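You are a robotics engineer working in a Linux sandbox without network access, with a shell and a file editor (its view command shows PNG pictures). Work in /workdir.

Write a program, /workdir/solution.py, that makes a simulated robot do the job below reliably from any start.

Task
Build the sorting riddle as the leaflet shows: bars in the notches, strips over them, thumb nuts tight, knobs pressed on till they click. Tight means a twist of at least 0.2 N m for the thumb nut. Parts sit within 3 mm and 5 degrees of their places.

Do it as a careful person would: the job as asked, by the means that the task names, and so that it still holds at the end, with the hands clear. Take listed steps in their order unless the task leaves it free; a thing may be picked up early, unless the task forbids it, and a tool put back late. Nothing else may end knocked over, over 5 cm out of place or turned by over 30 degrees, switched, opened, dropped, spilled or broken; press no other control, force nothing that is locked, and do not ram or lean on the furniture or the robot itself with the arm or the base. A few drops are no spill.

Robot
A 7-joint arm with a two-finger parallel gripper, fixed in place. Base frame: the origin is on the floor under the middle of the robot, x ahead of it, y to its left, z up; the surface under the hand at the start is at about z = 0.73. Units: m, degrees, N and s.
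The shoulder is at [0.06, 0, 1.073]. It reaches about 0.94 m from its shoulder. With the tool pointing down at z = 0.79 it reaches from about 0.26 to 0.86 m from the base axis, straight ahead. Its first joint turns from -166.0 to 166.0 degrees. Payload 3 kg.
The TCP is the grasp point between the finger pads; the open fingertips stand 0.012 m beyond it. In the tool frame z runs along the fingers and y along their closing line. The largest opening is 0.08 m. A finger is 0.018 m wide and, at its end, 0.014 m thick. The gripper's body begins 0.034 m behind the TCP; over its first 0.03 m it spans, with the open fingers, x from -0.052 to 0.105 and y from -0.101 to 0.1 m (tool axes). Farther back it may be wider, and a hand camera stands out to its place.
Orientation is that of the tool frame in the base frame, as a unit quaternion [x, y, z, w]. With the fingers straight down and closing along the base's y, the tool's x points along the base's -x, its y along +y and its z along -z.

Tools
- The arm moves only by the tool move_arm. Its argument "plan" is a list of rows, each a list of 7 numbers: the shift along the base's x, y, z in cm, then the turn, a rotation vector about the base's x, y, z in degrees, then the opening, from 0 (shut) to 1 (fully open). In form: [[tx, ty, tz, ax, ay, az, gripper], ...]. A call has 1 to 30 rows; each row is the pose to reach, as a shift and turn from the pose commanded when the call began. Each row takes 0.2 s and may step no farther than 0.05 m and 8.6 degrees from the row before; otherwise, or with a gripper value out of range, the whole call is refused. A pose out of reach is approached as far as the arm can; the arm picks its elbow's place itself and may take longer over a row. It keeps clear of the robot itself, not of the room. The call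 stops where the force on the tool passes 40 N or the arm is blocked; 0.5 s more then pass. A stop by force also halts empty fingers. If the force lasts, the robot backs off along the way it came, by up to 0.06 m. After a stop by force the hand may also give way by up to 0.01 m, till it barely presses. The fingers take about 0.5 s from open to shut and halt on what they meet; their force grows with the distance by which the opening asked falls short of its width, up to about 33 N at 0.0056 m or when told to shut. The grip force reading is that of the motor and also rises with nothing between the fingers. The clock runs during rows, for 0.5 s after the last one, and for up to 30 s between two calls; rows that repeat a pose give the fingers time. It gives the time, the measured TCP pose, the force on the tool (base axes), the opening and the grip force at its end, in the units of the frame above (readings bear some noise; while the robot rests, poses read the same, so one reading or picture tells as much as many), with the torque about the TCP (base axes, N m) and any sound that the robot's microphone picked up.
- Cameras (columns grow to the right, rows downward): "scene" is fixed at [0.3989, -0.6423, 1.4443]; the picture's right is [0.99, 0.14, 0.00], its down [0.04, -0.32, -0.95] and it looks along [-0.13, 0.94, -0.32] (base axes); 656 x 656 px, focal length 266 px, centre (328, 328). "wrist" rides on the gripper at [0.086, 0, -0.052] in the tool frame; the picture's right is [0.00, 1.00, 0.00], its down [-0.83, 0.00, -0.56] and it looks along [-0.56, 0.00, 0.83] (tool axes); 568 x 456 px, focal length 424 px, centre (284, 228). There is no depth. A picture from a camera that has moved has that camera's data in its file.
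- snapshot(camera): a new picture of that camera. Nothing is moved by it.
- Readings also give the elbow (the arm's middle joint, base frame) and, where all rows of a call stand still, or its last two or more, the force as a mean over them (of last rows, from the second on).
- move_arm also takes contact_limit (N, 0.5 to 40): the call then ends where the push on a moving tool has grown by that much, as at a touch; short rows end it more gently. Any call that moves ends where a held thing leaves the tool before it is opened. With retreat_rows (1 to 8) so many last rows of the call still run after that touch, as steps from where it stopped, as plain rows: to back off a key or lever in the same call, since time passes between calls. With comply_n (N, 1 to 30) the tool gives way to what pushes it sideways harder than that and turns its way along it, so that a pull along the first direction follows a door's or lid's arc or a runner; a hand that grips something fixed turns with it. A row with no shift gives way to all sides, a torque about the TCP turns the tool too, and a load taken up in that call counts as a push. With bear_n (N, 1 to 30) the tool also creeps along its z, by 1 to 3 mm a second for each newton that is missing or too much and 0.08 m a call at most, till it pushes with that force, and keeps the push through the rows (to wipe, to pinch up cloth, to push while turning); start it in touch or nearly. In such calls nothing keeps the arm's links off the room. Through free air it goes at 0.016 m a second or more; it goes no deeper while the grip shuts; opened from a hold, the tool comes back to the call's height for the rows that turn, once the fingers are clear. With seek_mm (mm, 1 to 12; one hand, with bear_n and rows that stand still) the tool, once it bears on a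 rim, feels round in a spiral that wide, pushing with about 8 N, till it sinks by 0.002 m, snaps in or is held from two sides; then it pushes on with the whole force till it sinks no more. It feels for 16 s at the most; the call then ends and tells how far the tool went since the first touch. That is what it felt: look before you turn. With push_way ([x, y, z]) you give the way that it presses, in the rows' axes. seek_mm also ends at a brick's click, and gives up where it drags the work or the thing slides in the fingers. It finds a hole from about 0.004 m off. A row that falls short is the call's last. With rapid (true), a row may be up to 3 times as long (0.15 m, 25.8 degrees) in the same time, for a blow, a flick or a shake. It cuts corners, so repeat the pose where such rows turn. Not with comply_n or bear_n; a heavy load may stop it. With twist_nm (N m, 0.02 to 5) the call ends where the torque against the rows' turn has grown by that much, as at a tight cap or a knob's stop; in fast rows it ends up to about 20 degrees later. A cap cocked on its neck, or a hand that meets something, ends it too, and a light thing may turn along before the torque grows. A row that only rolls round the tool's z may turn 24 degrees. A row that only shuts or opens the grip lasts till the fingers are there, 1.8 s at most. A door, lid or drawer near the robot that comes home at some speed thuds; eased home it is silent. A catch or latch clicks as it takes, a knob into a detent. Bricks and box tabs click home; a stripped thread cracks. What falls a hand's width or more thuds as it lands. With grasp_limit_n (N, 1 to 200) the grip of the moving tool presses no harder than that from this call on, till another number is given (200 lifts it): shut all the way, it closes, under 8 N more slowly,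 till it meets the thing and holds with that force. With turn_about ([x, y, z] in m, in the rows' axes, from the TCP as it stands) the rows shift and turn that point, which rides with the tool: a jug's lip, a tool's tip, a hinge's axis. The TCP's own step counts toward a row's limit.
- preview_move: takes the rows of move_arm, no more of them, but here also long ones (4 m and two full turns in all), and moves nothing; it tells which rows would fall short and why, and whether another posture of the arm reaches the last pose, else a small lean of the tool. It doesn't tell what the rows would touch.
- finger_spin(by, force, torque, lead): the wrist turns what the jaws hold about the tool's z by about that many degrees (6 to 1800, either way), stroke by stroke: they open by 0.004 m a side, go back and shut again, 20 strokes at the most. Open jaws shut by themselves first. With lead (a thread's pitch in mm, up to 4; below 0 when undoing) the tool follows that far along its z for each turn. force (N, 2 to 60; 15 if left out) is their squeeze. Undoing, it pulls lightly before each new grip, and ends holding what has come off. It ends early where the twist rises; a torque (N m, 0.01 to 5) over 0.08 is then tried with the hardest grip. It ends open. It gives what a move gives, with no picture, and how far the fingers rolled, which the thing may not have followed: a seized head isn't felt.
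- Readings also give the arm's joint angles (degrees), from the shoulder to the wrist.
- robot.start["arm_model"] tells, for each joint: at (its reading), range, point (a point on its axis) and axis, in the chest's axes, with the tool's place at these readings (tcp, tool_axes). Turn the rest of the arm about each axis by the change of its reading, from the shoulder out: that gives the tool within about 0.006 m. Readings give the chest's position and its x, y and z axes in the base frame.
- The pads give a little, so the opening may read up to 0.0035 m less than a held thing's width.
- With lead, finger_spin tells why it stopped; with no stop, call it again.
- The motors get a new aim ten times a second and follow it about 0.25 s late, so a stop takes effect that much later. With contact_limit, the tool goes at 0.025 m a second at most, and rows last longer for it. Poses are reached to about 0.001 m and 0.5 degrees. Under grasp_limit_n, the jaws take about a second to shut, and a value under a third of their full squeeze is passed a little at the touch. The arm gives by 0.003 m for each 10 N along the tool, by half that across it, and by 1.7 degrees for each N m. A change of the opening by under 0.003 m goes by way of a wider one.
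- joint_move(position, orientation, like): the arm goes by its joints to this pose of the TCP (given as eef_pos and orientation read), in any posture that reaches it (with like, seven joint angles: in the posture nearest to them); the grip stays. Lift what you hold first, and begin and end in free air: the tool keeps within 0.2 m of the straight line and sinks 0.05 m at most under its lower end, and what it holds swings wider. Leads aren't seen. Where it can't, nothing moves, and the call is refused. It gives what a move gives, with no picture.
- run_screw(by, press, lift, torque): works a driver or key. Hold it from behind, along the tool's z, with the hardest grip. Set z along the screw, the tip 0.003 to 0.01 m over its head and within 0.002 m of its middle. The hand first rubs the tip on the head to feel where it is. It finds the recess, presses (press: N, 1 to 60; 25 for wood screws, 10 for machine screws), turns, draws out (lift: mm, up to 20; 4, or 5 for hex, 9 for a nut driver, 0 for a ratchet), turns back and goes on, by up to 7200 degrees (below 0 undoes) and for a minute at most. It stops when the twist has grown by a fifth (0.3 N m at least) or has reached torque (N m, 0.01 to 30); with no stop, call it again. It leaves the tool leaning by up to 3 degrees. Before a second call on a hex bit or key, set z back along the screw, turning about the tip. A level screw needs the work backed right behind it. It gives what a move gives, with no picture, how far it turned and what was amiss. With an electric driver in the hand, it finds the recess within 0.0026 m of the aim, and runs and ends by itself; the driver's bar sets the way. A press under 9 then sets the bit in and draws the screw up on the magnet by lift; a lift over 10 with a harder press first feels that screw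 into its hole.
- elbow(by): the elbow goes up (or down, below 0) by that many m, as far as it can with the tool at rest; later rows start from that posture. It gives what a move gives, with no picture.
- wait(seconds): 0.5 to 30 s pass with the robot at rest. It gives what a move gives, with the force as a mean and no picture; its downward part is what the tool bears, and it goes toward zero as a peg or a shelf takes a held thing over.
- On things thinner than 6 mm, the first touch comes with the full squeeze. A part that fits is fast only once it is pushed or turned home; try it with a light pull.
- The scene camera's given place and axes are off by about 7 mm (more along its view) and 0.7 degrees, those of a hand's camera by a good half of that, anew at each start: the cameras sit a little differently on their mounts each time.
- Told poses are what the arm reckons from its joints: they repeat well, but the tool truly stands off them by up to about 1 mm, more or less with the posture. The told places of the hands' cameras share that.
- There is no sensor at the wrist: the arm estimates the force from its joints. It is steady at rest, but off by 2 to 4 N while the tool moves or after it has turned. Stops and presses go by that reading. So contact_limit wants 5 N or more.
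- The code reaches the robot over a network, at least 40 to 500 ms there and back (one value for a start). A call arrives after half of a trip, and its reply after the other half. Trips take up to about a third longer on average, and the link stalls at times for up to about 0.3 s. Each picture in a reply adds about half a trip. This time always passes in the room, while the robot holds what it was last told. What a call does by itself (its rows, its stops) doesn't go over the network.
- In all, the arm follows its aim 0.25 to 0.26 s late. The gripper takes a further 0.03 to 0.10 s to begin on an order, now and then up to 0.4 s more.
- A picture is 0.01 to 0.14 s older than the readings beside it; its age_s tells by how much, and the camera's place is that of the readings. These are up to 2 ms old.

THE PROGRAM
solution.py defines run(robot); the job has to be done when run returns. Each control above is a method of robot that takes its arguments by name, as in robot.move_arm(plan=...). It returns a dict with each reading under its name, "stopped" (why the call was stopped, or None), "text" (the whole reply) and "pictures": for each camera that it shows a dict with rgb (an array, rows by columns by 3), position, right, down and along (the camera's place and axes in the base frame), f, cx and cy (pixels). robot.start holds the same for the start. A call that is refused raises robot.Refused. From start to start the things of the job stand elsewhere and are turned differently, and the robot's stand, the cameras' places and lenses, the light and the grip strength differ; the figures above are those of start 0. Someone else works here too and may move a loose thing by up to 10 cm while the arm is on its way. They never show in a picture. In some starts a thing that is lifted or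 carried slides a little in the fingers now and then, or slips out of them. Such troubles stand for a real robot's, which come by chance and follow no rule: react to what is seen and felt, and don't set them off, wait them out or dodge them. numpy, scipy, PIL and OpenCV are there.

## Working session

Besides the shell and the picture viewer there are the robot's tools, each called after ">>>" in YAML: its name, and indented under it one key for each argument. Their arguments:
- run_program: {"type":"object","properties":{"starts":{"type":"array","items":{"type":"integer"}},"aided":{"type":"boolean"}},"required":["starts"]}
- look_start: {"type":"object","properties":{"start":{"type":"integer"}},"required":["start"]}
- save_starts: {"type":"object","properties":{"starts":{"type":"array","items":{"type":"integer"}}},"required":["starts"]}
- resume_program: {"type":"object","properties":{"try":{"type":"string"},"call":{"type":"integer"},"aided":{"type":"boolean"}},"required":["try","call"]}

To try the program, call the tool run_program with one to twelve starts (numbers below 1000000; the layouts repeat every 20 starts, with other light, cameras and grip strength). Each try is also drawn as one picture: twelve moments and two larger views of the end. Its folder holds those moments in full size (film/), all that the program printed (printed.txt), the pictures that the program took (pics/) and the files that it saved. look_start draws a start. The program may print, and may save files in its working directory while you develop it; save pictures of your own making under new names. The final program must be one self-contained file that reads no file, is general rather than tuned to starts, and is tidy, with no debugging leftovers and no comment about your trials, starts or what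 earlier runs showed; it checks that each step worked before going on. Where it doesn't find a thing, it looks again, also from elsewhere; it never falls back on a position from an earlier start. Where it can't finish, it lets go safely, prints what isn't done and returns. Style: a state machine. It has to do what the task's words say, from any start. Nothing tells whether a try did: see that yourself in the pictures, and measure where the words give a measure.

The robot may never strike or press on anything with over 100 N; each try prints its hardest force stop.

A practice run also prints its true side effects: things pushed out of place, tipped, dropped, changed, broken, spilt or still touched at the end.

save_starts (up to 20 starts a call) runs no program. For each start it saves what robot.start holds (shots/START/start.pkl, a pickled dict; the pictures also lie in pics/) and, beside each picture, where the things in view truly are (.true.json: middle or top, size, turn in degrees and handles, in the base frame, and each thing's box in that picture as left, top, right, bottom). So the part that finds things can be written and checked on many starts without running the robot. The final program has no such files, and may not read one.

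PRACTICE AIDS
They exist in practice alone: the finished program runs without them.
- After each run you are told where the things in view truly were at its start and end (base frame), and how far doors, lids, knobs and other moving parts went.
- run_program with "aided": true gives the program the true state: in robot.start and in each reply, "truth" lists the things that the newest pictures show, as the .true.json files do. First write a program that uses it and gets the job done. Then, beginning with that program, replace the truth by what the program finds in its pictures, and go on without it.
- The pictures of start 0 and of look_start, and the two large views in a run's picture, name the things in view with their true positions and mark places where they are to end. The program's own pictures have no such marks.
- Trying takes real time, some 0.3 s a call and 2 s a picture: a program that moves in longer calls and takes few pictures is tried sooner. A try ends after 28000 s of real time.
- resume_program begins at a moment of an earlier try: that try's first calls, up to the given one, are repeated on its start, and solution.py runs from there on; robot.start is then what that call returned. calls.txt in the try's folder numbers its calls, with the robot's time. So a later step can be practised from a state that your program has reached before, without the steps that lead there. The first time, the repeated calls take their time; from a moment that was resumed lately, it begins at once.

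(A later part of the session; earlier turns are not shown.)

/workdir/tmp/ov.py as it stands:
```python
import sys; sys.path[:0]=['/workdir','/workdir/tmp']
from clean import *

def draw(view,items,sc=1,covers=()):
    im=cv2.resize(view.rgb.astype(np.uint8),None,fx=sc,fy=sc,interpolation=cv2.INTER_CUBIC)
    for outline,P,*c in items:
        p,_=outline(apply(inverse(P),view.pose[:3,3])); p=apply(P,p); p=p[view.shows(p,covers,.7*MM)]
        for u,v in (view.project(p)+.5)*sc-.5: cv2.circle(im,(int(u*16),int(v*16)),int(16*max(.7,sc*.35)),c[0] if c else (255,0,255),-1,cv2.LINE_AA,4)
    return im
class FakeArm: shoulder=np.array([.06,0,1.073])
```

```bash
cd /workdir && cat src/80_job.py
```

```text
# ---------------------------------------------------------------- the job

STROKE_ROW = 22.5           # the roll of the wrist in one row of a stroke
THREAD_PITCH = 1 * MM
THREAD_LENGTH = 6.2 * MM    # from where a nut's thread takes to where it is seated


class Job:
    """A state machine: each state is a method that returns the next state."""

    MOST_TROUBLES = 8       # for any one seat

    def __init__(self, robot):
        self.arm = Arm(robot)
        self.eyes = Eyes(self.arm)
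        self.bench = Bench()
        self.planner = Planner(self.arm, self.bench)
        self.seats = riddle_seats()
        self.table_views = []
        self.seat = None        # the seat being worked on
        self.part = None        # the part being worked with
        self.held = None        # its pose in the tool's axes, while it is in the fingers
        self.around = None      # its turn in the seat
        self.troubles = {}

    def run(self):
        state = self.survey
        try:
            while state is not None:
                try:
                    state = state()
                except (Trouble, self.arm.robot.Refused) as trouble:
                    self.note(trouble)
                    state = self.recover
            print("The riddle is built.")
        except GiveUp as reason:
            self.let_go()
            print(f"Gave up: {reason}. Not done: {', '.join(seat.name for seat in self.open_seats())}.")

    def note(self, trouble):
        print(f"{self.seat.name if self.seat else 'survey'}: {trouble}")
        self.troubles[self.seat] = self.troubles.get(self.seat, 0) + 1
        if self.troubles[self.seat] > self.MOST_TROUBLES:
            raise GiveUp(trouble)

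    def open_seats(self):
        filled = [part.seat for part in self.bench.parts]
        return [seat for seat in self.seats if seat not in filled]

    # ---- states: getting to know the table

    def survey(self):
        self.table_views = self.sweep(again=bool(self.troubles))
        self.eyes.learn_table_colour(self.table_views)
        found = self.eyes.sightings(self.table_views, FRAME_PATTERN, TABLE_Z + FRAME_TOP, least=0.45)
        if not found:
            raise Trouble("the frame is not to be seen")
        self.bench.frame = raised(found[0], -FRAME_TOP)
        self.find_leaflet(self.table_views)
        return self.calibrate

    def calibrate(self):
        middle = apply(self.bench.frame, [0, 0, FRAME_TOP])
        views = self.look_round(middle, (-80, 10, 100, 180), 0.26)
        near = [view for view in self.table_views if view.shows(middle[None], (), 0.01)[0]]
        self.bench.frame, share = self.eyes.calibrate(views + near, self.bench.frame)
        if len(views) < 3 or share < 0.6:
            raise Trouble("the pictures of the frame do not agree")
        self.bench.level = self.bench.frame[2, 3]
        self.table_views += views
        for view in self.table_views:
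            view.mount = self.eyes.mount
        self.find_leaflet(self.table_views)
        return self.take_stock

    def take_stock(self):
        for kind in (BAR, STRIP, NUT, KNOB):
            count = sum(seat.kind is kind for seat in self.seats)
            height = self.bench.level + kind.size[2] / 2 + (REST_HEIGHT if kind is BAR else 0)
            self.bench.parts += [Part(kind, found) for found in self.spot(kind, self.table_views, height, count)]
        bars = [part.pose for part in self.bench.loose(BAR)]
        if bars:
            x, y, _ = np.mean([bar[:3, 3] for bar in bars], axis=0)
            self.bench.rest = shift(x, y, self.bench.level) @ turn(z=heading(bars[0][:, 0]))
        return self.choose

    # ---- states: fitting one part

    def choose(self):
        waiting = self.open_seats()
        if not waiting:
            return self.inspect
        self.seat, self.part = waiting[0], None
        return self.pick if self.bench.loose(self.seat.kind) else self.search

    def pick(self):
        loose = self.bench.loose(self.seat.kind)
        grip = self.planner.grip([self.part] if self.part in loose else loose)
        if grip is None:
            raise Trouble("no grip is in reach and clear")
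        self.part = part = grip.part
        planned = grip.tool
        self.arm.opening = grip.jaws
        self.travel(raised(planned, 0.03))
        part.pose, share = measure([self.eyes.look()], part.kind, part.pose, self.lying_spread(part.kind),
                                   self.bench.solids(but=part))
        if share < 0.45:
            raise Trouble("the part is not where it was")
        if distance(grip.tool, planned) > 4 * MM:
            return self.pick
        self.arm.move(raised(grip.tool, 0.02))
        if self.arm.move(grip.tool, step=0.005, contact_limit=7) and distance(self.arm.tcp, grip.tool) > 2 * MM:
            self.planner.failed_poses.append(grip.tool)
            raise Trouble("the fingers met something on the way down")
        self.held = inverse(self.arm.tcp) @ part.pose @ grip.around
        self.held[1, 3] = 0
        self.arm.grip(0)
        self.check_hold()
        return self.carry if part.kind.long or tilt(DOWN @ self.held) < 5 else self.park

    def park(self):
        """Sets the part down in a free place, to be taken again with a plain grip."""
        for place in self.planner.free_places(self.part):
            tool = place @ inverse(self.held)
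            if self.is_bare_table(place) and np.isfinite(self.planner.strain(tool, self.release_gap(), self.part)):
                break
        else:
            raise GiveUp("there is no free place to set the part down")
        self.travel(raised(tool, 0.012))
        self.gauge_hold(self.eyes.look())
        tool = place @ inverse(self.held)
        self.arm.move(raised(tool, 0.008))
        self.arm.move(raised(tool, -0.004), step=0.002, contact_limit=5)
        self.release()
        self.part.pose = place
        return self.choose

    def carry(self):
        self.around = self.planner.turn_at_seat(self.seat, self.part, self.held)
        if self.around is None:
            return self.park
        self.travel(self.over_seat(self.seat.kind.hover))
        return self.line_up

    def line_up(self):
        """Measures the held part and the frame in one picture, and brings the one over the other."""
        for _ in range(3):
            view = self.eyes.look()
            self.gauge_hold(view)
            self.gauge_frame([view])
            offset, rotation = difference(self.arm.tcp, self.over_seat(self.seat.kind.hover))
            if np.linalg.norm(offset) < 2.5 * MM and np.linalg.norm(rotation) < 1.2:
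                break
            self.arm.move(raised(self.arm.aim, max(offset[2], 0) + 0.003))
            self.arm.move(self.over_seat(self.seat.kind.hover))
        self.arm.settle(self.over_seat(self.seat.kind.hover - 4 * MM))
        self.check_hold()
        return {BAR.name: self.lay_bar, STRIP.name: self.lay_strip,
                NUT.name: self.start_nut, KNOB.name: self.press_knob}[self.seat.kind.name]

    def lay_bar(self):
        """The fingers come to rest on the neighbours, and the bar drops into its notches from there."""
        if self.lower(2 * MM) > 13 * MM:
            raise Trouble("the bar met something above its notches")
        self.release()
        return self.check_seat

    def lay_strip(self):
        self.thread_on(12 * MM)
        if self.height_over_seat() > 2.5 * MM and self.lower(-2 * MM) > 2.5 * MM:
            raise Trouble("the strip did not go right down")
        self.release()
        return self.check_seat

    def start_nut(self):
        self.thread_on(THREAD_LENGTH + 2.3 * MM)
        axis = pose((self.arm.tcp @ self.held)[:3, 3])
        start = self.arm.aim
        self.arm.follow([raised(axis @ turn(z=-angle) @ inverse(axis) @ start, -THREAD_PITCH * angle / 360)
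                         for angle in np.arange(7.5, 91, 7.5)])
        self.check_hold()
        self.part.pose, self.part.seat, self.held = axis, self.seat, None
        return self.tighten

    def tighten(self):
        """Runs the nut down stroke by stroke, till the hardest grip slips on it."""
        nut, jaws = self.part, self.release_gap()
        seated = (self.bench.frame @ nut.seat.place)[2, 3]
        to_go = 360 * min(nut.pose[2, 3] - seated, THREAD_LENGTH) / THREAD_PITCH
        middle = shift(*nut.pose[:2, 3], seated + NUT.depth) @ turn(z=heading(self.arm.aim[:, 0]) + 180) @ DOWN
        back, on = self.planner.stroke_range(raised(middle, THREAD_LENGTH), jaws, nut)
        rows = np.arange(-back, min(on, 10 - back) + 1) * STROKE_ROW
        if len(rows) < 5:
            raise GiveUp("there is no room to turn the nut")

        def at(angle, left):
            return raised(middle, 0.5 * MM + THREAD_PITCH * max(left, 0) / 360) @ turn(z=angle)

        def stroke(begin, angles):
            """Opens, rolls back to the first of the angles, shuts and turns through the others."""
            returns = np.linspace(begin, angles[0], int(np.ceil(abs(begin - angles[0]) / STROKE_ROW - 0.01)) + 1)
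            path = ([at(angle, to_go) for angle in (*returns, angles[0])]
                    + [at(angle, to_go - angle + angles[0]) for angle in angles])
            stopped = self.arm.follow(path, [jaws] * (len(returns) + 1) + [0] * len(angles))
            if stopped or not self.grips(NUT):
                raise Trouble(f"the nut could not be turned ({stopped or 'the fingers missed it'})")

        def slips(angles):
            """Pads that slip ride up on the nut's corners; a nut that still turns cannot part them."""
            gaps = [self.arm.gap]
            for angle in angles:
                self.arm.follow([at(angle, 0)])
                gaps.append(self.arm.gap)
            return (gaps - np.minimum.accumulate(gaps)).max() > 0.9 * MM

        self.arm.grip(jaws)
        self.arm.move(at(0, to_go), step=0.01)
        angle = 0
        while to_go > -1500:
            stroke(angle, rows)
            angle, to_go = rows[-1], to_go - (rows[-1] - rows[0])
            if to_go < 0:
                stroke(angle, [angle - 3 * STROKE_ROW])
                if slips(np.linspace(angle - 3 * STROKE_ROW, angle, 8)[1:]):
                    nut.pose = shift(*nut.pose[:2, 3], seated)
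                    self.release()
                    return self.check_seat
        raise Trouble("the nut does not come tight")

    def press_knob(self):
        self.arm.heard = ""
        self.thread_on(6 * MM)
        for force in (14, 26):
            if "snap" not in self.arm.heard and "click" not in self.arm.heard:
                self.arm.move(raised(self.arm.aim, -0.012), step=0.001, contact_limit=force)
        if "snap" not in self.arm.heard and "click" not in self.arm.heard:
            raise Trouble("the knob did not click")
        self.release()
        return self.check_seat

    def check_seat(self):
        self.part.seat = self.seat
        views = [self.eyes.look()]
        self.gauge_frame(views)
        if not self.is_in_seat(self.part, views) and self.missing([self.part]):
            self.part.seat = None
            raise Trouble("it is not in its place")
        return self.feel_top

    def feel_top(self):
        """Feels with the shut fingertips whether the part is right down."""
        kind = self.seat.kind
        top = self.bench.frame @ self.seat.place @ shift(z=kind.size[2] / 2 + FINGERTIP)
        tool = self.fingertip_pose(top)
        self.travel(raised(tool, 0.016))
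        self.arm.move(raised(tool, -0.004), step=0.003, contact_limit=5)
        excess = self.arm.tcp[2, 3] - top[2, 3]
        self.arm.move(raised(tool, 0.03))
        if excess < 2.5 * MM:
            return self.choose
        self.note(f"it stands {excess / MM:.1f} mm too high")
        if kind is NUT:
            self.part.pose = raised(self.part.pose, excess)
            return self.tighten
        if kind is BAR and self.troubles[self.seat] % 3:
            return self.nudge_bar
        self.part.seat = None
        return self.search

    def nudge_bar(self):
        """Sweeps a fingertip over both end walls, to push the bar off the one that it lies on."""
        for side in (1, -1):
            place = self.bench.frame @ self.seat.place
            start = self.fingertip_pose(place @ shift(side * 126 * MM, 0, 7 * MM + FINGERTIP))
            self.travel(raised(start, 0.025))
            self.arm.move(start, step=0.004, contact_limit=7)
            self.arm.move(displaced(start, -side * 14.7 * MM * place[:3, 0]), step=0.001, contact_limit=8)
            self.arm.move(raised(start, 0.03))
        return self.feel_top

    def inspect(self):
        """A last look at the whole riddle, which also leaves the hand well clear of it."""
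        for part in self.missing([part for part in self.bench.parts if part.seat]):
            self.seat, self.part, part.seat = part.seat, part, None
            raise Trouble("it is no longer in its place")
        return None

    # ---- states: when something went wrong

    def recover(self):
        if self.seat is None:
            self.bench.parts = []
            return self.survey
        if self.held is not None and self.grips(self.part.kind):
            self.arm.move(raised(self.arm.aim, 0.02))
            return self.carry if self.troubles[self.seat] % 3 else self.park
        if self.held is not None:
            self.part.pose = self.arm.tcp @ self.held
        self.release()
        return self.search

    def search(self):
        """Looks for the part round where it last was, then all over the table."""
        kind = self.seat.kind
        if self.part in self.bench.parts:
            self.bench.parts.remove(self.part)
        lookouts = [lambda: self.sweep(), lambda: self.sweep(again=True)]
        if self.part is not None:
            point = np.append(self.part.pose[:2, 3], self.bench.level)
            lookouts.insert(0, lambda: self.look_round(point, (90, 0), 0.33))
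        for lookout in lookouts:
            views = lookout()
            for rise in (0, REST_HEIGHT, FRAME_TOP):
                for found in self.spot(kind, views, self.bench.level + kind.size[2] / 2 + rise, 9):
                    if all(distance(found, part.pose) > 0.012 for part in self.bench.parts if part.kind is kind):
                        self.bench.parts.append(Part(kind, found))
                        return self.choose
        raise GiveUp(f"no {kind.name} is to be found")

    # ---- moving

    def travel(self, target):
        path = self.planner.route(target, self.part, self.held)
        if path is None:
            self.planner.failed_poses.append(target)
            raise Trouble("there is no clear path")
        stopped = self.arm.follow(path)
        if self.held is not None:
            self.check_hold()
        if stopped or distance(self.arm.tcp, target) > 4 * MM:
            self.planner.failed_poses.append(target)
            raise Trouble(f"the arm did not get there ({stopped or 'out of reach'})")

    def fingertip_pose(self, where):
        """Shuts the fingers on the way from here on, and gives the easier of two poses that point them down."""
        self.arm.opening = 0
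        return min((where @ turn(z=angle) @ DOWN for angle in (0, 180)),
                   key=lambda tool: self.planner.strain(raised(tool, 0.01), 0, self.part)
                   + abs(self.arm.spin(tool) - self.arm.spin(self.arm.aim)) / 50)

    def over_seat(self, height):
        return raised(self.bench.frame @ self.seat.place @ self.around @ inverse(self.held), height)

    def height_over_seat(self):
        return self.arm.tcp[2, 3] - self.over_seat(0)[2, 3]

    def lower(self, height):
        """Lowers the held part straight towards its seat till it touches. Returns how high it ends."""
        self.arm.move(raised(self.arm.aim, height - self.height_over_seat()), step=0.002, contact_limit=5)
        self.check_hold()
        return self.height_over_seat()

    def thread_on(self, height):
        """Lowers the held part over its stud or peg, to below a height."""
        if self.lower(-2 * MM) > height:
            self.arm.seek()
            self.check_hold()
        if self.height_over_seat() > height:
            raise Trouble("the hole did not find its pin")

    def grips(self, kind):
        return -3.5 * MM < self.arm.gap - kind.size[1] < 3 * MM

    def check_hold(self):
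        if not self.grips(self.part.kind):
            raise Trouble("the part is not in the fingers")

    def release_gap(self):
        return self.seat.kind.size[1] + 8 * MM

    def release(self):
        """Opens the fingers and lifts them off the part."""
        self.arm.grip(max(self.release_gap(), self.arm.gap))
        if self.held is not None and self.grips(self.part.kind):
            self.part.pose = self.arm.tcp @ self.held
        self.held = None
        self.arm.move(raised(self.arm.aim, 0.035))

    def let_go(self):
        """Sets down whatever is held, and lifts the hand clear."""
        try:
            if self.held is not None and self.grips(self.part.kind):
                self.park()
        except (Trouble, GiveUp):
            self.arm.move(raised(self.arm.aim, -0.15), step=0.005, contact_limit=6)
        if self.seat is not None:
            self.release()

    # ---- looking

    def sweep(self, again=False):
        """Pictures of all the table in reach; the second time, from other places."""
        azimuths = np.arange(-55, 96, 25) + 12 * again
        if self.arm.polar(self.arm.aim)[0] > azimuths.mean():
            azimuths = azimuths[::-1]
        views = []
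        for azimuth in azimuths:
            self.travel(self.arm.from_polar(azimuth, 0.56 if again else 0.53, 1.17, lean_y=12 if again else 21))
            views.append(self.eyes.look())
        return views

    def look_round(self, point, spins, away):
        """Pictures of a point from several sides."""
        if abs(self.arm.spin(self.arm.aim) - spins[0]) > abs(self.arm.spin(self.arm.aim) - spins[-1]):
            spins = spins[::-1]
        views = []
        for spin in spins:
            options = (self.planner.viewpoint(point, spin + aside, self.eyes.mount, away)
                       for aside in (0, -30, 30, -60, -120))
            tool = next((tool for tool in options if tool is not None), None)
            if tool is not None:
                self.travel(tool)
                views.append(self.eyes.look())
        if not views:
            raise Trouble("there is no place to look from")
        return views

    def find_leaflet(self, views):
        for found in self.eyes.sightings(views, LEAFLET_PATTERN, self.bench.level, count=6, least=0.2):
            aside, ahead, _ = apply(inverse(found), self.bench.frame[:3, 3])
            if abs(aside) < 0.35 and -0.4 < ahead < -0.1:
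                board = found @ LEAFLET_LEAN
                self.bench.leaflet, _ = refine(views, lambda eye: LEAFLET_EDGES, board, (15, 4, 7, 1, 1, 1.5),
                                               (14, 7, 3), [(self.bench.frame, FRAME_SOLID)])
                return
        raise Trouble("the leaflet is not to be seen")

    def lying_spread(self, kind):
        return (4, 2.5, 0.4, 0.2, 0.2, 2) if kind.long else (2, 2, 0.4, 0.2, 0.2, 0)

    def spot(self, kind, views, height, count):
        """The poses of parts of a kind that lie with their middles at a height."""
        covers = self.bench.fixtures()[:2]
        found = []
        for guess in self.eyes.sightings(views, kind.pattern, height, covers, count + 2, least=0.2):
            fitted, share = measure(views, kind, guess, self.lying_spread(kind), covers)
            if share > 0.5 and all(distance(fitted, other) > 0.9 * kind.size[1] for other in found):
                found.append(fitted)
        return found[:count]

    def is_bare_table(self, place):
        y, x = np.mgrid[-30:31:10, -30:31:10] * MM
        x = x * (1 + self.part.kind.size[0] / 0.06 * self.part.kind.long)
        points = apply(place, np.dstack([x, y, np.full_like(x, -self.part.kind.size[2] / 2)]))
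        return self.eyes.evidence(self.table_views, "table", points).min() > 0

    def gauge_hold(self, view):
        """Measures how the part sits in the fingers: as it did, or slid."""
        self.check_hold()
        kind, expected = self.part.kind, view.tool @ self.held
        turns = (0, 0.3, 0.5) if kind.long else (0.3, 0.3, 0)
        found, share = measure([view], kind, expected, (1 + kind.long, 0.8, 0.3, *turns))
        if share < 0.8:
            rough, _ = refine([self.eyes.silhouette(view, kind.pattern.colour)], kind.outline, expected,
                              (6, 0.6, 4, turns[0], 6, turns[2]), (45, 25, 12))
            slid, slid_share = measure([view], kind, rough, (2, 0.6, 2, turns[0], 3, turns[2]))
            if slid_share > share + 0.1:
                found, share = slid, slid_share
        if share > 0.35:
            self.held = inverse(view.tool) @ found
        self.part.pose = view.tool @ self.held

    def gauge_frame(self, views):
        """Measures the frame anew: it has some play in its battens, and the arm's errors vary."""
        self.bench.follow_frame()
        covers = [(part.pose, part.kind.solid) for part in self.bench.parts]
        guess = raised(self.bench.frame, self.bench.level - self.bench.frame[2, 3])
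        guess = scan(views, frame_outline, guess, LEVEL_GRID * 1.3 * MM, covers)
        frame, share = refine(views, frame_outline, guess, (1, 1, 0.2, 0, 0, 0.3), (6, 3, 2), covers)
        if share > 0.4:
            self.bench.frame = frame
        self.bench.follow_frame()

    def is_in_seat(self, part, views):
        place, kind = self.bench.frame @ part.seat.place, part.kind
        found, share = measure(views, kind, place, (0.5, 0.6, 0.5, 0, 0.2, 0.2 * kind.long),
                               self.bench.solids(but=part))
        return share > 0.55 and np.linalg.norm((found - place)[:2, 3]) < 3 * MM

    def missing(self, parts):
        """Those of some fitted parts that are not seen in their seats, from two sides or from two more."""
        for spins in ((90, 0), (-50, 140)):
            if parts:
                views = self.look_round(apply(self.bench.frame, [0, 0, FRAME_TOP]), spins, 0.27)
                self.gauge_frame(views)
                parts = [part for part in parts if not self.is_in_seat(part, views)]
        return parts


def run(robot):
    Job(robot).run()
```

```bash
cd /workdir && cat tmp/lv.py tmp/b8.py tmp/b9.py; ls runs | tail -30; ls runs/022* ; nproc; free -g
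```

```text
# usage: lv.py out run:idx[,idx..] ... [cols=..] [sc=..] [ov=1]
import sys,pickle; sys.path[:0]=['/workdir','/workdir/tmp']
from ov import *
import clean as S
K={k.name:k for k in (BAR,STRIP,NUT,KNOB)}
def load(run): return pickle.load(open('/workdir/runs/%s/log.pkl'%run,'rb'))
def view(e):
    rgb=cv2.imdecode(e['jpg'],1)
    return View(dict(rgb=rgb,f=e['f'],cx=284,cy=228),e['tcp'],e['mount'],e['gap'])
if __name__=='__main__':
    o=dict(cols=3,sc=1,ov=0,crop=0); ims=[]
    for a in sys.argv[2:]:
        if '=' in a: k,v=a.split('='); o[k]=eval(v)
    for a in sys.argv[2:]:
        if '=' in a: continue
        run,idx=a.split(':'); L=load(run)
        for i in eval('['+idx+']'):
            e=L[i]; v=view(e); items=[]
            if o['ov']:
                n=L[min(i+1,len(L)-1)] if o['ov']==2 else e
                if n['frame'] is not None: items.append((frame_outline,n['frame'],(0,255,255)))
                items+=[(K[k].outline,P) for k,P,_,_ in n['parts']]
            im=draw(v,items,o['sc'])
            if o['crop']: c=[int(x*o['sc']) for x in o['crop']]; im=np.ascontiguousarray(im[c[1]:c[3],c[0]:c[2]])
            cv2.putText(im,'%s v%d %s'%(run,i,e['state']),(3,14),0,0.45,(255,255,0),1); ims.append(im)
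    while len(ims)%o['cols']: ims.append(ims[0]*0)
    cv2.imwrite(sys.argv[1],np.vstack([np.hstack(ims[i:i+o['cols']]) for i in range(0,len(ims),o['cols'])])[...,::-1])
from lv import *
import glob
np.set_printoptions(precision=1,suppress=True)
R=[]
for run in sorted(glob.glob('/workdir/runs/02[2-9]_*')):
    run=run.split('/')[-1]
    try: L=load(run)
    except Exception: continue
    for i,e in enumerate(L):
        if e['state']=='line_up' and e['seat'].startswith('bar'):
            v=view(e); P=e['tcp']@e['held']; C,sh=measure([v],BAR,P,(2,.8,.3,0,.3,.5)); R.append((sh,run,i,v,P,C))
R.sort(key=lambda r:r[0]); ims=[]
print(len(R),' '.join('%.1f/%.0f'%((inverse(P)@C)[0,3]*1000,sh*100) for sh,run,i,v,P,C in R[:60]))
for sh,run,i,v,P,C in R[:6]:
    im=draw(v,[(BAR.outline,C)],4); u,w=(v.project(apply(C,[-.103,0,0]))*4).astype(int); im=np.pad(im,((300,300),(300,300),(0,0)))[w+150:w+450,u+100:u+500].copy()
    cv2.putText(im,'%s v%d %.2f'%(run,i,sh),(3,14),0,0.5,(255,255,0),1); ims.append(im)
cv2.imwrite('/workdir/tmp/o.png',np.vstack([np.hstack(ims[i:i+3]) for i in range(0,len(ims),3)])[...,::-1])
from lv import *
np.set_printoptions(precision=1,suppress=True)
for run,i in (('022_start5',24),('022_start6',21),('022_start0',12),('022_start2',15)):
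    L=load(run); e=L[i]; v=view(e); P=e['tcp']@e['held']; piv=shift(*(inverse(P)@e['tcp'])[:3,3]*[1,0,0]); R=[]
    for pitch in range(-9,10,3):
        G=P@piv@turn(y=pitch)@inverse(piv)
        C,sh=measure([v],BAR,G,(2,.8,2,0,2,.5)); d=inverse(P@piv)@C@piv; R.append((sh,pitch,d[:3,3]*1000,rotation_vector(d)))
    print(run,i,e['gap']); 
    for r in sorted(R,key=lambda r:-r[0])[:3]: print('   %.2f'%r[0],*r[1:])
016_start8
016_start9
017_start10
017_start11
017_start12
017_start13
017_start14
017_start15
017_start16
017_start17
017_start18
017_start19
018_start16
018_start3
018_start5
019_start1
019_start16
019_start3
020_start1
020_start16
020_start3
021_start1
021_start16
021_start3
022_start0
022_start2
022_start4
022_start5
022_start6
022_start7
runs/022_start0:
calls.txt
film
film.png
log.pkl
pics
printed.txt
solution.py
trace.txt

runs/022_start2:
calls.txt
film
film.png
log.pkl
pics
printed.txt
solution.py
trace.txt

runs/022_start4:
calls.txt
film
film.png
log.pkl
pics
printed.txt
solution.py
trace.txt

runs/022_start5:
calls.txt
film
film.png
log.pkl
pics
printed.txt
solution.py
trace.txt

runs/022_start6:
calls.txt
film
film.png
log.pkl
pics
printed.txt
solution.py
trace.txt

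runs/022_start7:
calls.txt
film
film.png
log.pkl
pics
printed.txt
solution.py
trace.txt
2
               total        used        free      shared  buff/cache   available
Mem:               3           0           3           0           0           3
Swap:              0           0           0
```

View /workdir/start0/pics/000_scene.png

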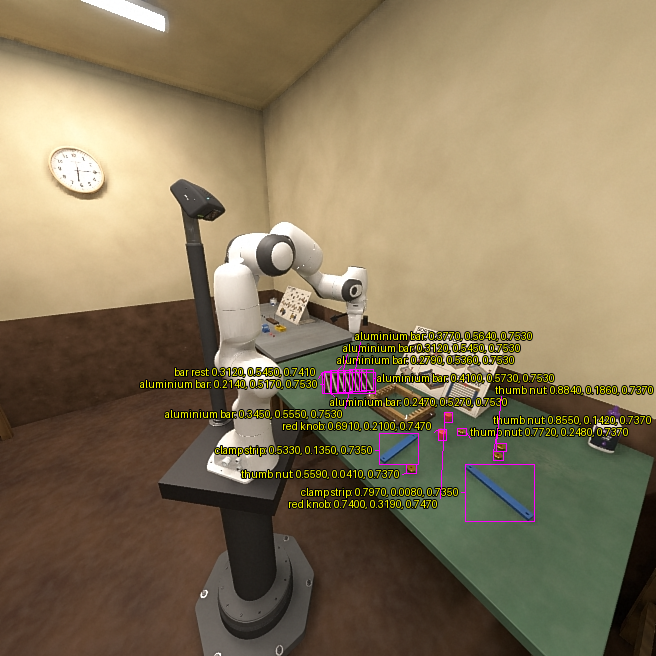

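```bash
cd /workdir && cat runs/022_start5/trace.txt | cut -c1-200
```

```text
    0 survey  t0
   27 calibrate  t16
   55    mount [-1.6 -2.   5.3] [0.  0.2 0. ] frame [380.1 564.5 730. ] 135.01213464528078
   55 take_stock  t31
   55    part bar [188.9 730.2 752.1]
   55    part bar [136.8 688.7 752.4]
   55    part bar [215.5 751.5 752.1]
   55    part bar [242.1 772.9 751.9]
   55    part bar [268.6 794.2 752.1]
   55    part bar [162.3 708.9 752.1]
   55    part bar [290.3 821.8 751.9]
   55    part clamp strip [531.9 183.1 734.8]
   55    part clamp strip [178.1 462.2 734. ]
   55    part thumb nut [352.1 313.7 736.5]
   55    part thumb nut [793.4 338.6 737.4]
   55    part thumb nut [649.5 489.4 737.3]
   55    part thumb nut [577.  565.2 736.3]
   55    part knob [608.2 449.4 746.4]
   55    part knob [327.7 434.3 746. ]
   55 pick bar 1 t71
   80    fit bar v11 n1 [ 1.6 -0.1  0.1] [-0.  -0.  -0.3] 0.84
   83    held [-36.8   0.    8.3] [ 0.1 -0.1 -0.2] gap 0.0088 41.7 polar [76.2 -0.  -0.1 52.4] stretch 0.666
   83 carry bar 1 t81
   87 line_up bar 1 t84
   88    fit bar v12 n1 [-1.3  0.1  0.2] [0.  0.3 0.1] 1.00
   88    frame [ 0.2 -0.1  0. ] -0.1
   91 lay_bar bar 1 t87
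   93    stop r 6: touch [] [448.2 582.6 778.6] F [-0.6 -0.4  1.3] gap 0.0088
   93    lowered to 10.6 F [-0.6 -0.4  1.3]
   95 check_seat bar 1 t90
   96    frame [-0.2 -0.9 -0.1] 0.2
   96    fit bar v13 n1 [0.1 0.2 0.1] [-0.  0.  0.] 1.00
   96 feel_top bar 1 t91
  100    stop r 7: touch [] [423.1 607.9 778.1] F [ 0.2 -0.7  0.8] gap 0.0
  101 pick bar 2 t94
  105    fit bar v14 n1 [ 1.5 -0.3  0.1] [-0.  -0.  -0.2] 0.88
  108    held [-36.8   0.    8.2] [-0.1  0.2  0.2] gap 0.0088 42.6 polar [77.9  0.3 -0.1 50.5] stretch 0.639
  108 carry bar 2 t98
  111 line_up bar 2 t101
  112    fit bar v15 n1 [-1.2  0.2  0.2] [ 0.   0.2 -0.1] 0.99
  112    frame [0.  0.2 0.4] -0.05
  115 lay_bar bar 2 t105
  118    stop r 8: touch [] [435.  569.1 777.8] F [ 0.5  1.3 -1.2] gap 0.0088
  118    lowered to 9.7 F [ 0.5  1.3 -1.2]
  119 check_seat bar 2 t109
  120    frame [ 0.1 -0.2 -0.2] -0.11
  120    fit bar v16 n1 [-1.5 -0.2 -0.1] [ 0. -0. -0.] 1.00
  120 feel_top bar 2 t110
  124    stop r 7: touch [] [409.4 592.9 777.8] F [-0.8 -0.5  1.6] gap 0.0
  125 pick bar 3 t113
  129    fit bar v17 n1 [0.1 0.2 0. ] [-0.  -0.  -0.1] 0.93
  132    held [-36.9   0.    7.7] [-0.2  0.1 -0.5] gap 0.0088 42.1 polar [74.6  0.3 -0.1 54.4] stretch 0.691
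  132 carry bar 3 t117
  135 line_up bar 3 t120
  136    fit bar v18 n1 [-0.1  0.1  0.1] [-0.   0.2  0.3] 0.99
  136    frame [-0.1  0.   0.2] -0.04
  140 lay_bar bar 3 t124
  141    stop r 6: touch [] [420.8 554.  778. ] F [ 0.2 -0.2  2.4] gap 0.0088
  141    lowered to 10.3 F [ 0.2 -0.2  2.4]
  144 check_seat bar 3 t127
  144    frame [-0.1 -0.   0.1] 0.02
  144    fit bar v19 n1 [ 0.2  0.4 -0. ] [-0.  0. -0.] 1.00
  144 feel_top bar 3 t129
  148    stop r 7: touch [] [395.3 579.1 778.1] F [-2.1 -1.1  2.4] gap 0.0
  149 pick bar 4 t131
  153    fit bar v20 n1 [ 0.4 -0.2 -0. ] [-0.  -0.  -0.3] 0.96
  157    held [-37.    0.    8.2] [-0. -0. -0.] gap 0.0088 42.0 polar [79.6  0.1 -0.  49. ] stretch 0.613
  157 carry bar 4 t135
  160 line_up bar 4 t137
  160    fit bar v21 n1 [-0.1  0.1  0.1] [ 0.   0.2 -0.2] 0.97
  160    frame [ 0.2  0.  -0.2] 0.12
  164 lay_bar bar 4 t141
  166    stop r 6: touch [] [406.5 539.6 778. ] F [1.3 0.4 1.4] gap 0.0088
  166    lowered to 9.8 F [1.3 0.4 1.4]
  167 check_seat bar 4 t143
  168    frame [-0.1  0.   0.1] 0.01
  168    fit bar v22 n1 [-1.   0.1 -0.1] [-0. -0. -0.] 1.00
  168 feel_top bar 4 t144
  172    stop r 7: touch [] [380.9 565.6 778.1] F [-0.1  0.2  1.8] gap 0.0
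  173 pick bar 5 t147
  177    fit bar v23 n1 [ 0.1  1.2 -0. ] [ 0.  -0.   0.5] 0.97
  180    held [-37.4   0.    7.7] [ 0.3 -0.1  0.1] gap 0.0088 42.1 polar [81.5 -0.1 -0.3 46.9] stretch 0.587
  180 carry bar 5 t150
  184 line_up bar 5 t153
  185    fit bar v24 n1 [1.9 0.2 0.1] [-0.   0.2 -0.1] 0.78
  185    fit bar v24 n1 [-0.3 -0.2  1.3] [-0.  -0.3 -0.4] 0.64
  185    frame [-0.1 -0.  -0.1] 0.02
  189 lay_bar bar 5 t157
  190    stop r 7: touch [] [395.1 523.3 777.7] F [-0.2 -0.6  0.7] gap 0.0088
  190    lowered to 10.1 F [-0.2 -0.6  0.7]
  192 check_seat bar 5 t160
  194    frame [0.3 0.2 0. ] 0.05
  194    fit bar v25 n1 [ 0.1 -0.4  0.7] [ 0.   0.1 -0.1] 0.86
  194 feel_top bar 5 t161
  197    stop r 6: touch [] [366.4 550.9 783.4] F [-1.5 -0.5  1.2] gap 0.0
  198 !! bar 5: it stands 6.3 mm too high
  198 nudge_bar bar 5 t163
  216 feel_top bar 5 t172
  220    stop r 7: touch [] [367.  551.2 778.1] F [-0.1 -1.7  0.7] gap 0.0
  220 pick bar 6 t175
  225    fit bar v26 n1 [ 0.1 -0.2  0.1] [ 0.   0.  -0.1] 1.00
  229    held [-36.9   0.    7.6] [-0.1  0.1 -0. ] gap 0.0088 42.1 polar [73.2 -3.6 -5.9 55.4] stretch 0.700
  229 carry bar 6 t179
  232 line_up bar 6 t181
  233    fit bar v27 n1 [-0.1  0.2  0.1] [ 0.   0.2 -0. ] 1.00
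  233    frame [-0.5 -0.  -0.1] -0.18
  235 lay_bar bar 6 t184
  236    stop r 6: touch [] [378.8 511.  777.7] F [1.1 0.4 0.7] gap 0.0088
  236    lowered to 10.4 F [1.1 0.4 0.7]
  238 check_seat bar 6 t187
  239    frame [0.1 0.1 0.1] 0.03
  239    fit bar v28 n1 [-0.2 -0.3  0.1] [-0.  -0.  -0.1] 1.00
  239 feel_top bar 6 t188
  243    stop r 7: touch [] [352.7 536.3 777.8] F [ 0.9 -0.1  1.2] gap 0.0
  244 pick bar 7 t191
  248    fit bar v29 n1 [-7.9 -0.2  0.2] [ 0.   0.1 -0.4] 0.96
  248 pick bar 7 t193
  251    fit bar v30 n1 [0.2 0.3 0.1] [ 0.   0.  -0.1] 0.95
  255    held [-84.7   0.    7.3] [-0.1 -0.1 -0.2] gap 0.0088 42.1 polar [69.  -3.5 -6.2 59.7] stretch 0.702
  255 carry bar 7 t196
  258 line_up bar 7 t199
  259    fit bar v31 n1 [-1.  -0.   0.2] [-0.   0.5  0.1] 1.00
  259    frame [ 0.3 -0.  -0.1] 0.13
  262 lay_bar bar 7 t202
  264    stop r 6: touch [] [398.3 463.8 778.6] F [-1.6 -0.4  2.6] gap 0.0088
  264    lowered to 12.1 F [-1.6 -0.4  2.6]
  266 check_seat bar 7 t205
  267    frame [-0.1  0.2  0.1] -0.06
  267    fit bar v32 n1 [-1.3 -0.   0.3] [ 0. -0. -0.] 1.00
  267 feel_top bar 7 t206
  271    stop r 7: touch [] [337.9 522.9 778. ] F [0.4 1.2 0.4] gap 0.0
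  272 pick clamp strip 1 t209
  278    fit clamp strip v33 n1 [ 0.1 -0.3 -1. ] [ 0.  -0.1 -0. ] 1.00
  282    held [-29.1   0.    8.7] [ 0.2 -0.4  0. ] gap 0.0231 42.0 polar [ 18.3  -0.3  -0.4 118.2] stretch 0.447
  282 carry clamp strip 1 t214
  288 line_up clamp strip 1 t218
  289    fit clamp strip v34 n1 [-0.2  0.2  0.3] [-0.  -0.1 -0. ] 0.98
  289    frame [-0.2  0.2  0.1] -0.22
  293 lay_strip clamp strip 1 t222
  296    stop r 12: touch [] [330.9 656.4 778.9] F [ 1.7 -0.4  1.4] gap 0.0231
  296    lowered to -0.0 F [ 1.7 -0.4  1.4]
  298 check_seat clamp strip 1 t227
  299    frame [ 0.4  0.4 -0.2] -0.33
  299    fit clamp strip v35 n1 [-2.2  0.7 -0.1] [-0.  -0.   0.5] 0.99
  299 feel_top clamp strip 1 t228
  303    stop r 7: touch [] [309.9 636.8 788.8] F [ 2.4 -1.1  0.8] gap 0.0
  304 pick clamp strip 2 t232
  309    fit clamp strip v36 n1 [ 0.4 -0.1 -0.2] [ 0.  -0.1 -0.1] 1.00
  313    held [-29.1   0.    8.9] [-0.2  0.1  0.1] gap 0.0231 41.8 polar [73.8  0.1  0.1 31.8] stretch 0.385
  313 carry clamp strip 2 t237
  318 line_up clamp strip 2 t241
  319    fit clamp strip v37 n1 [0.2 0.2 0.2] [-0.  -0.3 -0.1] 1.00
  319    frame [-0.5 -0.8  0.1] 0.34
  322 lay_strip clamp strip 2 t244
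  325    stop r 12: touch [] [472.  514.8 778.6] F [ 1.1 -1.9  0.1] gap 0.0231
  325    lowered to -0.4 F [ 1.1 -1.9  0.1]
  327 check_seat clamp strip 2 t249
  328    frame [-0.2  0.3 -0.1] 0.33
  328    fit clamp strip v38 n1 [-1.7 -0.4 -0.5] [ 0.   0.1 -0.5] 1.00
  328 feel_top clamp strip 2 t250
  332    stop r 7: touch [] [452.1 494.4 788.6] F [-0.6 -1.8 -0.2] gap 0.0
  333 pick thumb nut 1 t256
  337    fit thumb nut v39 n1 [-0.1 -0.   0.2] [-0.   0.1  0. ] 0.99
  340    held [1.2 0.  7.3] [-0.1 -0.1 -0.2] gap 0.0273 42.6 polar [ 47.1  -0.1   0.1 148.1] stretch 0.361
  340 carry thumb nut 1 t260
  343 line_up thumb nut 1 t262
  344    fit thumb nut v40 n1 [ 0.2  0.1 -0.1] [ 0.  -0.1  0. ] 0.93
  344    frame [ 0.1 -0.2  0. ] -0.28
  348 start_nut thumb nut 1 t267
  350    stop r 8: touch [] [248.5 575.  795.9] F [ 0.1 -1.4  1.4] gap 0.0273
  350    lowered to 5.7 F [ 0.1 -1.4  1.4]
  353 tighten thumb nut 1 t279
  423    twist 22 26.9:0.21 26.9:0.07 27.3:0.32 25.9:-0.18 25.9:0.74 26.9:0.41 27.3:0.39 26.9:0.21 25.5:0.15 26.2:0.70 26.9:0.38 33.9:0.12 33.9:0.12
  423 check_seat thumb nut 1 t428
  424    frame [0.1 0.9 0.1] -0.36
  424    fit thumb nut v41 n1 [0.  0.1 0.1] [-0.  0.  0.] 0.95
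  424 feel_top thumb nut 1 t429
  431    stop r 7: touch [] [250.6 576.3 803.4] F [-1.1  0.8  0.7] gap 0.0
  432 pick thumb nut 2 t434
  438    fit thumb nut v42 n1 [ 0.   0.8 -0. ] [ 0. -0.  0.] 0.96
  441    held [-0.5  0.   7.8] [-0.1 -0.2  0.1] gap 0.0252 42.3 polar [39.8  0.   0.1  5.2] stretch 0.689
  441 carry thumb nut 2 t439
  446 line_up thumb nut 2 t444
  447    fit thumb nut v43 n1 [ 0.3  0.6 -0.2] [-0.1  0.  -0. ] 0.93
  447    frame [-0.1  0.5 -0.2] 0.02
  450 start_nut thumb nut 2 t449
  452    stop r 7: touch [] [512.1 552.5 799.6] F [ 0.  -1.2  0.4] gap 0.0252
  452    lowered to 8.8 F [ 0.  -1.2  0.4]
  468    stop r 3: it sank and bears again, or is held from two sides; the commanded pose is now the mea [] [512.7 554.7 797.7] F [ 0.9 -0.9  4. ] gap 0.0252
  472 tighten thumb nut 2 t508
  542    twist 22 25.5:0.39 25.2:0.34 25.5:-0.02 27.3:0.29 26.9:0.26 26.2:-0.08 25.5:0.99 26.9:0.57 27.3:0.48 26.9:0.40 25.5:0.04 33.6:0.40 33.6:0.30
  542 check_seat thumb nut 2 t632
  543    frame [ 1.5 -2.1  0.1] 0.24
  543    fit thumb nut v44 n1 [0.2 0.2 0.1] [ 0.  0. -0.] 0.90
  543 feel_top thumb nut 2 t633
  547    stop r 7: touch [] [511.4 555.4 803.7] F [ 0.8 -1.8  1.5] gap 0.0
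  548 pick thumb nut 3 t636
  554    fit thumb nut v45 n1 [-0.3  0.4  0.4] [ 0.1 -0.  -0. ] 0.92
  557    held [0.3 0.  7.6] [ 0.  -0.1 -0. ] gap 0.0273 42.2 polar [47.6 -0.  -0.1 -2.6] stretch 0.689
  557 carry thumb nut 3 t641
  562 line_up thumb nut 3 t644
  563    fit thumb nut v46 n1 [ 0.3  0.2 -0.1] [ 0.  0. -0.] 0.97
  563    frame [-0.4  1.  -0.1] 0.21
  566 start_nut thumb nut 3 t648
  568    stop r 8: touch [] [369.5 696.2 796.1] F [0.4 0.6 1.4] gap 0.0273
  568    lowered to 5.7 F [0.4 0.6 1.4]
  571 tighten thumb nut 3 t657
  642    twist 22 26.9:0.20 26.9:0.22 27.3:0.30 25.2:0.21 26.2:0.59 26.9:0.33 26.9:0.22 25.9:0.02 25.5:0.78 26.6:0.55 26.9:0.38 33.9:0.18 33.9:0.16
  642 check_seat thumb nut 3 t758
  643    frame [-0.4  0.3  0.1] -0.34
  643    fit thumb nut v47 n1 [0.4 0.1 0.2] [0. 0. 0.] 0.94
  643 feel_top thumb nut 3 t759
  650    stop r 7: touch [] [370.6 695.7 803.6] F [-0.1  0.6  1.1] gap 0.0
  651 pick thumb nut 4 t764
  657    fit thumb nut v48 n1 [ 0.8  0.  -0.1] [-0.  0.  0.] 0.93
  661    held [-0.5  0.   7.9] [ 0.3 -9.9  0.1] gap 0.0273 41.8 polar [ 24.8  -1.4  -9.8 170.1] stretch 0.700
  661 park thumb nut 4 t768
  669    fit thumb nut v49 n1 [0.4 0.3 0. ] [-0.1 -0.1  0. ] 0.98
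  672    stop r 7: touch [] [744.2 288.6 744.6] F [0.5 0.  0.8] gap 0.0273
  673 pick thumb nut 4 t776
  679    fit thumb nut v50 n1 [-0.3 -0.5 -0. ] [0. 0. 0.] 0.98
  683    held [-0.5  0.   7.6] [-0.1  0.   0.3] gap 0.0269 42.3 polar [ 22.8  -0.    0.2 125. ] stretch 0.666
  683 carry thumb nut 4 t780
  687 line_up thumb nut 4 t783
  688    fit thumb nut v51 n1 [-0.1  0.2 -0.2] [ 0.1 -0.   0. ] 0.98
  688    frame [ 0.3  0.3 -0.1] -0.1
  691 start_nut thumb nut 4 t786
  693    stop r 8: touch [] [389.6 433.8 796.7] F [-0.2 -0.7  2.5] gap 0.0266
  693    lowered to 6.0 F [-0.2 -0.7  2.5]
  696 tighten thumb nut 4 t795
  756    stop r 22: the force on the tool passed its limit at 40 N (the readings are from after the stop [] [389.2 433.9 791.5] F [2.2 0.4 2.8] gap 0.0269
  756 !! thumb nut 4: the nut could not be turned (stopped in row 22: the force on the tool passed its limit at 40 N (the readings are from after the stop); the commanded pose is now the measured one)
  756 recover thumb nut 4 t891
  758 search thumb nut 4 t892
  766    fit thumb nut v53 n2 [-5.3 -0.2 -0. ] [-0. -0.  0.] 0.44
  766    fit thumb nut v53 n2 [-2.8 -4.3 -0. ] [-0. -0.  0.] 0.46
  766    fit thumb nut v53 n2 [-5.7 -1.8 -0.2] [0. 0. 0.] 0.47
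  766    fit thumb nut v53 n2 [-3.3 -1.1 -0.1] [-0.  0.  0.] 0.57
  766    fit thumb nut v53 n2 [ 2.1 -4.4  0. ] [-0.  0.  0.] 0.51
  766    fit thumb nut v53 n2 [4.8 5.7 0.1] [0. 0. 0.] 0.61
  766    fit thumb nut v53 n2 [ 2.6 -0.3 -0.3] [0. 0. 0.] 0.47
  766    fit thumb nut v53 n2 [-4.   0.8  0.3] [ 0. -0.  0.] 0.83
  766    fit thumb nut v53 n2 [-0.4  1.6  0. ] [0. 0. 0.] 0.00
  766    fit thumb nut v53 n2 [2.  3.2 0. ] [0. 0. 0.] 0.00
  766 pick thumb nut 4 t896
  766 !! thumb nut 4: no grip is in reach and clear
  766 recover thumb nut 4 t899
  771 search thumb nut 4 t900
  798    fit thumb nut v60 n7 [-2.9 -3.6  0.3] [0. 0. 0.] 0.32
  798    fit thumb nut v60 n7 [ 2.8 -1.2  0. ] [0. 0. 0.] 0.00
  798    fit thumb nut v60 n7 [ 1.6 -3.9 -0.1] [-0. -0.  0.] 0.39
  798    fit thumb nut v60 n7 [-2.8 -0.4  0. ] [0. 0. 0.] 0.00
  798    fit thumb nut v60 n7 [-1.6  0.   0. ] [0. 0. 0.] 0.00
  798    fit thumb nut v60 n7 [-5.2 -1.6  0. ] [0. 0. 0.] 0.00
  798    fit thumb nut v60 n7 [-1.2 -0.4  0. ] [0. 0. 0.] 0.00
  798    fit thumb nut v60 n7 [-6.6 -5.6 -0.2] [0. 0. 0.] 0.34
  798    fit thumb nut v60 n7 [-2.  -6.   0.1] [ 0. -0.  0.] 0.58
  798    fit thumb nut v60 n7 [-3.3 -4.1  0.2] [ 0. -0.  0.] 0.54
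  798    fit thumb nut v60 n7 [-0.4 -0.8  0. ] [0. 0. 0.] 0.00
  798    fit thumb nut v60 n7 [-0.8 -1.2  0. ] [0. 0. 0.] 0.00
  798    fit thumb nut v60 n7 [-1.6 -2.4  0. ] [0. 0. 0.] 0.00
  798    fit thumb nut v60 n7 [-2.6 -3.2  0. ] [-0. -0.  0.] 0.48
  798    fit thumb nut v60 n7 [-4.8 -0.6 -0.4] [-0. -0.  0.] 0.43
  798    fit thumb nut v60 n7 [-0.8  0.4  0. ] [0. 0. 0.] 0.00
  798    fit thumb nut v60 n7 [-3.1 -7.2 -0.1] [ 0. -0.  0.] 0.45
  798    fit thumb nut v60 n7 [4.  2.8 0. ] [0. 0. 0.] 0.00
  798    fit thumb nut v60 n7 [ 0.8  0.7 -0.4] [ 0. -0.  0.] 0.42
  798 pick thumb nut 4 t918
  798 !! thumb nut 4: there is no clear path
  808 !! Gave up: there is no clear path. Not done: thumb nut 4, knob 1, knob 2.
```

```bash
cd /workdir && tail -50 runs/022_start7/trace.txt | cut -c1-200; cat tmp/ov.py; ls shots | head -30
```

```text
  249 pick clamp strip 1 t204
  254    fit clamp strip v32 n1 [-0.8 -0.2 -0.3] [ 0.  -0.1  0. ] 1.00
  257    held [-29.8   0.    8.7] [-0.3 -0.2  0. ] gap 0.0231 26.1 polar [19.5 -0.2 -0.2 23.4] stretch 0.631
  257 carry clamp strip 1 t208
  264 line_up clamp strip 1 t213
  265    fit clamp strip v33 n1 [ 0.9 -0.3  0.5] [-0.   0.8 -0.5] 0.75
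  265    fit clamp strip v33 n1 [ 3.7 -0.  -1.4] [-0.   1.7  0. ] 0.89
  265    frame [ 0.2 -0.4  0. ] -0.18
  268    fit clamp strip v34 n1 [ 0.  -0.  -0.1] [ 0.   0.1 -0. ] 0.84
  268    frame [-0.1  0.1 -0. ] 0.04
  271 lay_strip clamp strip 1 t219
  275    stop r 12: touch [] [509.1 480.2 779.1] F [ 2.7 -2.3 -1.3] gap 0.0231
  275    lowered to -0.3 F [ 2.7 -2.3 -1.3]
  277 check_seat clamp strip 1 t224
  278    frame [ 0.1 -0.1 -0.2] -0.09
  278    fit clamp strip v35 n1 [ 0.3  0.1 -0.5] [-0.   0.   0.2] 1.00
  278 feel_top clamp strip 1 t225
  282    stop r 7: touch [] [488.2 458.5 788.3] F [-0.8 -1.3  0.3] gap 0.0
  282 pick clamp strip 2 t229
  290    fit clamp strip v36 n1 [-0.6  0.1 -0.3] [-0.  -0.1 -0. ] 0.93
  294 !! clamp strip 2: the part is not in the fingers
  294 recover clamp strip 2 t235
  296 search clamp strip 2 t236
  304    fit clamp strip v38 n2 [-1.5 -0.7 -1.5] [-0.  -0.   0.9] 0.97
  304    fit clamp strip v38 n2 [-12.6  -0.6  -1.2] [-0.1 -0.3 -1.2] 0.50
  304    fit clamp strip v38 n2 [15.4 -0.3 -1.5] [-0.   0.2  1. ] 0.57
  304    fit clamp strip v38 n2 [-0.4  0.   0. ] [0. 0. 0.] 0.00
  304    fit clamp strip v38 n2 [ 3.5  0.1 -0.1] [ 0.  -0.  -1.6] 0.40
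  304    fit clamp strip v38 n2 [-4.6  3.2 -0.1] [-0.   0.   2.6] 0.20
  304    fit clamp strip v38 n2 [-0. -1.  0.] [0. 0. 1.] 0.00
  304    fit clamp strip v38 n2 [-2.1  1.4 -0. ] [ 0.  -0.2 -0. ] 0.61
  304 pick clamp strip 2 t241
  312    fit clamp strip v39 n1 [ 0.1  0.2 -0.2] [-0.   0.  -0.1] 0.97
  316 !! clamp strip 2: the part is not in the fingers
  316 recover clamp strip 2 t247
  318 search clamp strip 2 t248
  329    fit clamp strip v41 n2 [-1.   1.  -0.5] [-0.  -0.1 -0.2] 0.83
  329    fit clamp strip v41 n2 [-12.6  -0.5  -0.2] [-0.  -0.1 -0.3] 0.42
  329    fit clamp strip v41 n2 [16.2 -0.7 -0.5] [-0.   0.1 -0.1] 0.46
  329    fit clamp strip v41 n2 [0.2 0.  0. ] [0. 0. 0.] 0.00
  329    fit clamp strip v41 n2 [ 0.4 -1.5 -0. ] [ 0.  -0.  -2.3] 0.33
  329    fit clamp strip v41 n2 [-0.6  0.3 -0. ] [-0.  -0.  -1.9] 0.00
  329    fit clamp strip v41 n2 [-0.8 -0.   0. ] [-0.   0.   1.4] 0.00
  329    fit clamp strip v41 n2 [6.7 2.9 0.3] [-0.  -0.1 -2.8] 0.83
  329    fit clamp strip v41 n2 [-3.9 -1.1  0.1] [-0.1  0.2  0.7] 0.64
  329 pick clamp strip 2 t254
  334    fit clamp strip v42 n1 [ 0.5  0.3 -0.3] [-0.1 -0.1  0. ] 0.96
  338    stop r 1: the force on the tool passed its limit at 40 N (the readings are from after the stop) [] [635.8 244.6 754.6] F [ 1.3 -2.4  2. ] gap 0.0
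  338 !! clamp strip 2: the part is not in the fingers
  340 !! Gave up: the part is not in the fingers. Not done: clamp strip 2, thumb nut 1, thumb nut 2, thumb nut 3, thumb nut 4, knob 1, knob 2.
import sys; sys.path[:0]=['/workdir','/workdir/tmp']
from clean import *

def draw(view,items,sc=1,covers=()):
    im=cv2.resize(view.rgb.astype(np.uint8),None,fx=sc,fy=sc,interpolation=cv2.INTER_CUBIC)
    for outline,P,*c in items:
        p,_=outline(apply(inverse(P),view.pose[:3,3])); p=apply(P,p); p=p[view.shows(p,covers,.7*MM)]
        for u,v in (view.project(p)+.5)*sc-.5: cv2.circle(im,(int(u*16),int(v*16)),int(16*max(.7,sc*.35)),c[0] if c else (255,0,255),-1,cv2.LINE_AA,4)
    return im
class FakeArm: shoulder=np.array([.06,0,1.073])
0
1
10
11
12
13
14
15
16
17
18
19
2
22
27
3
31
4
5
6
7
8
9
```

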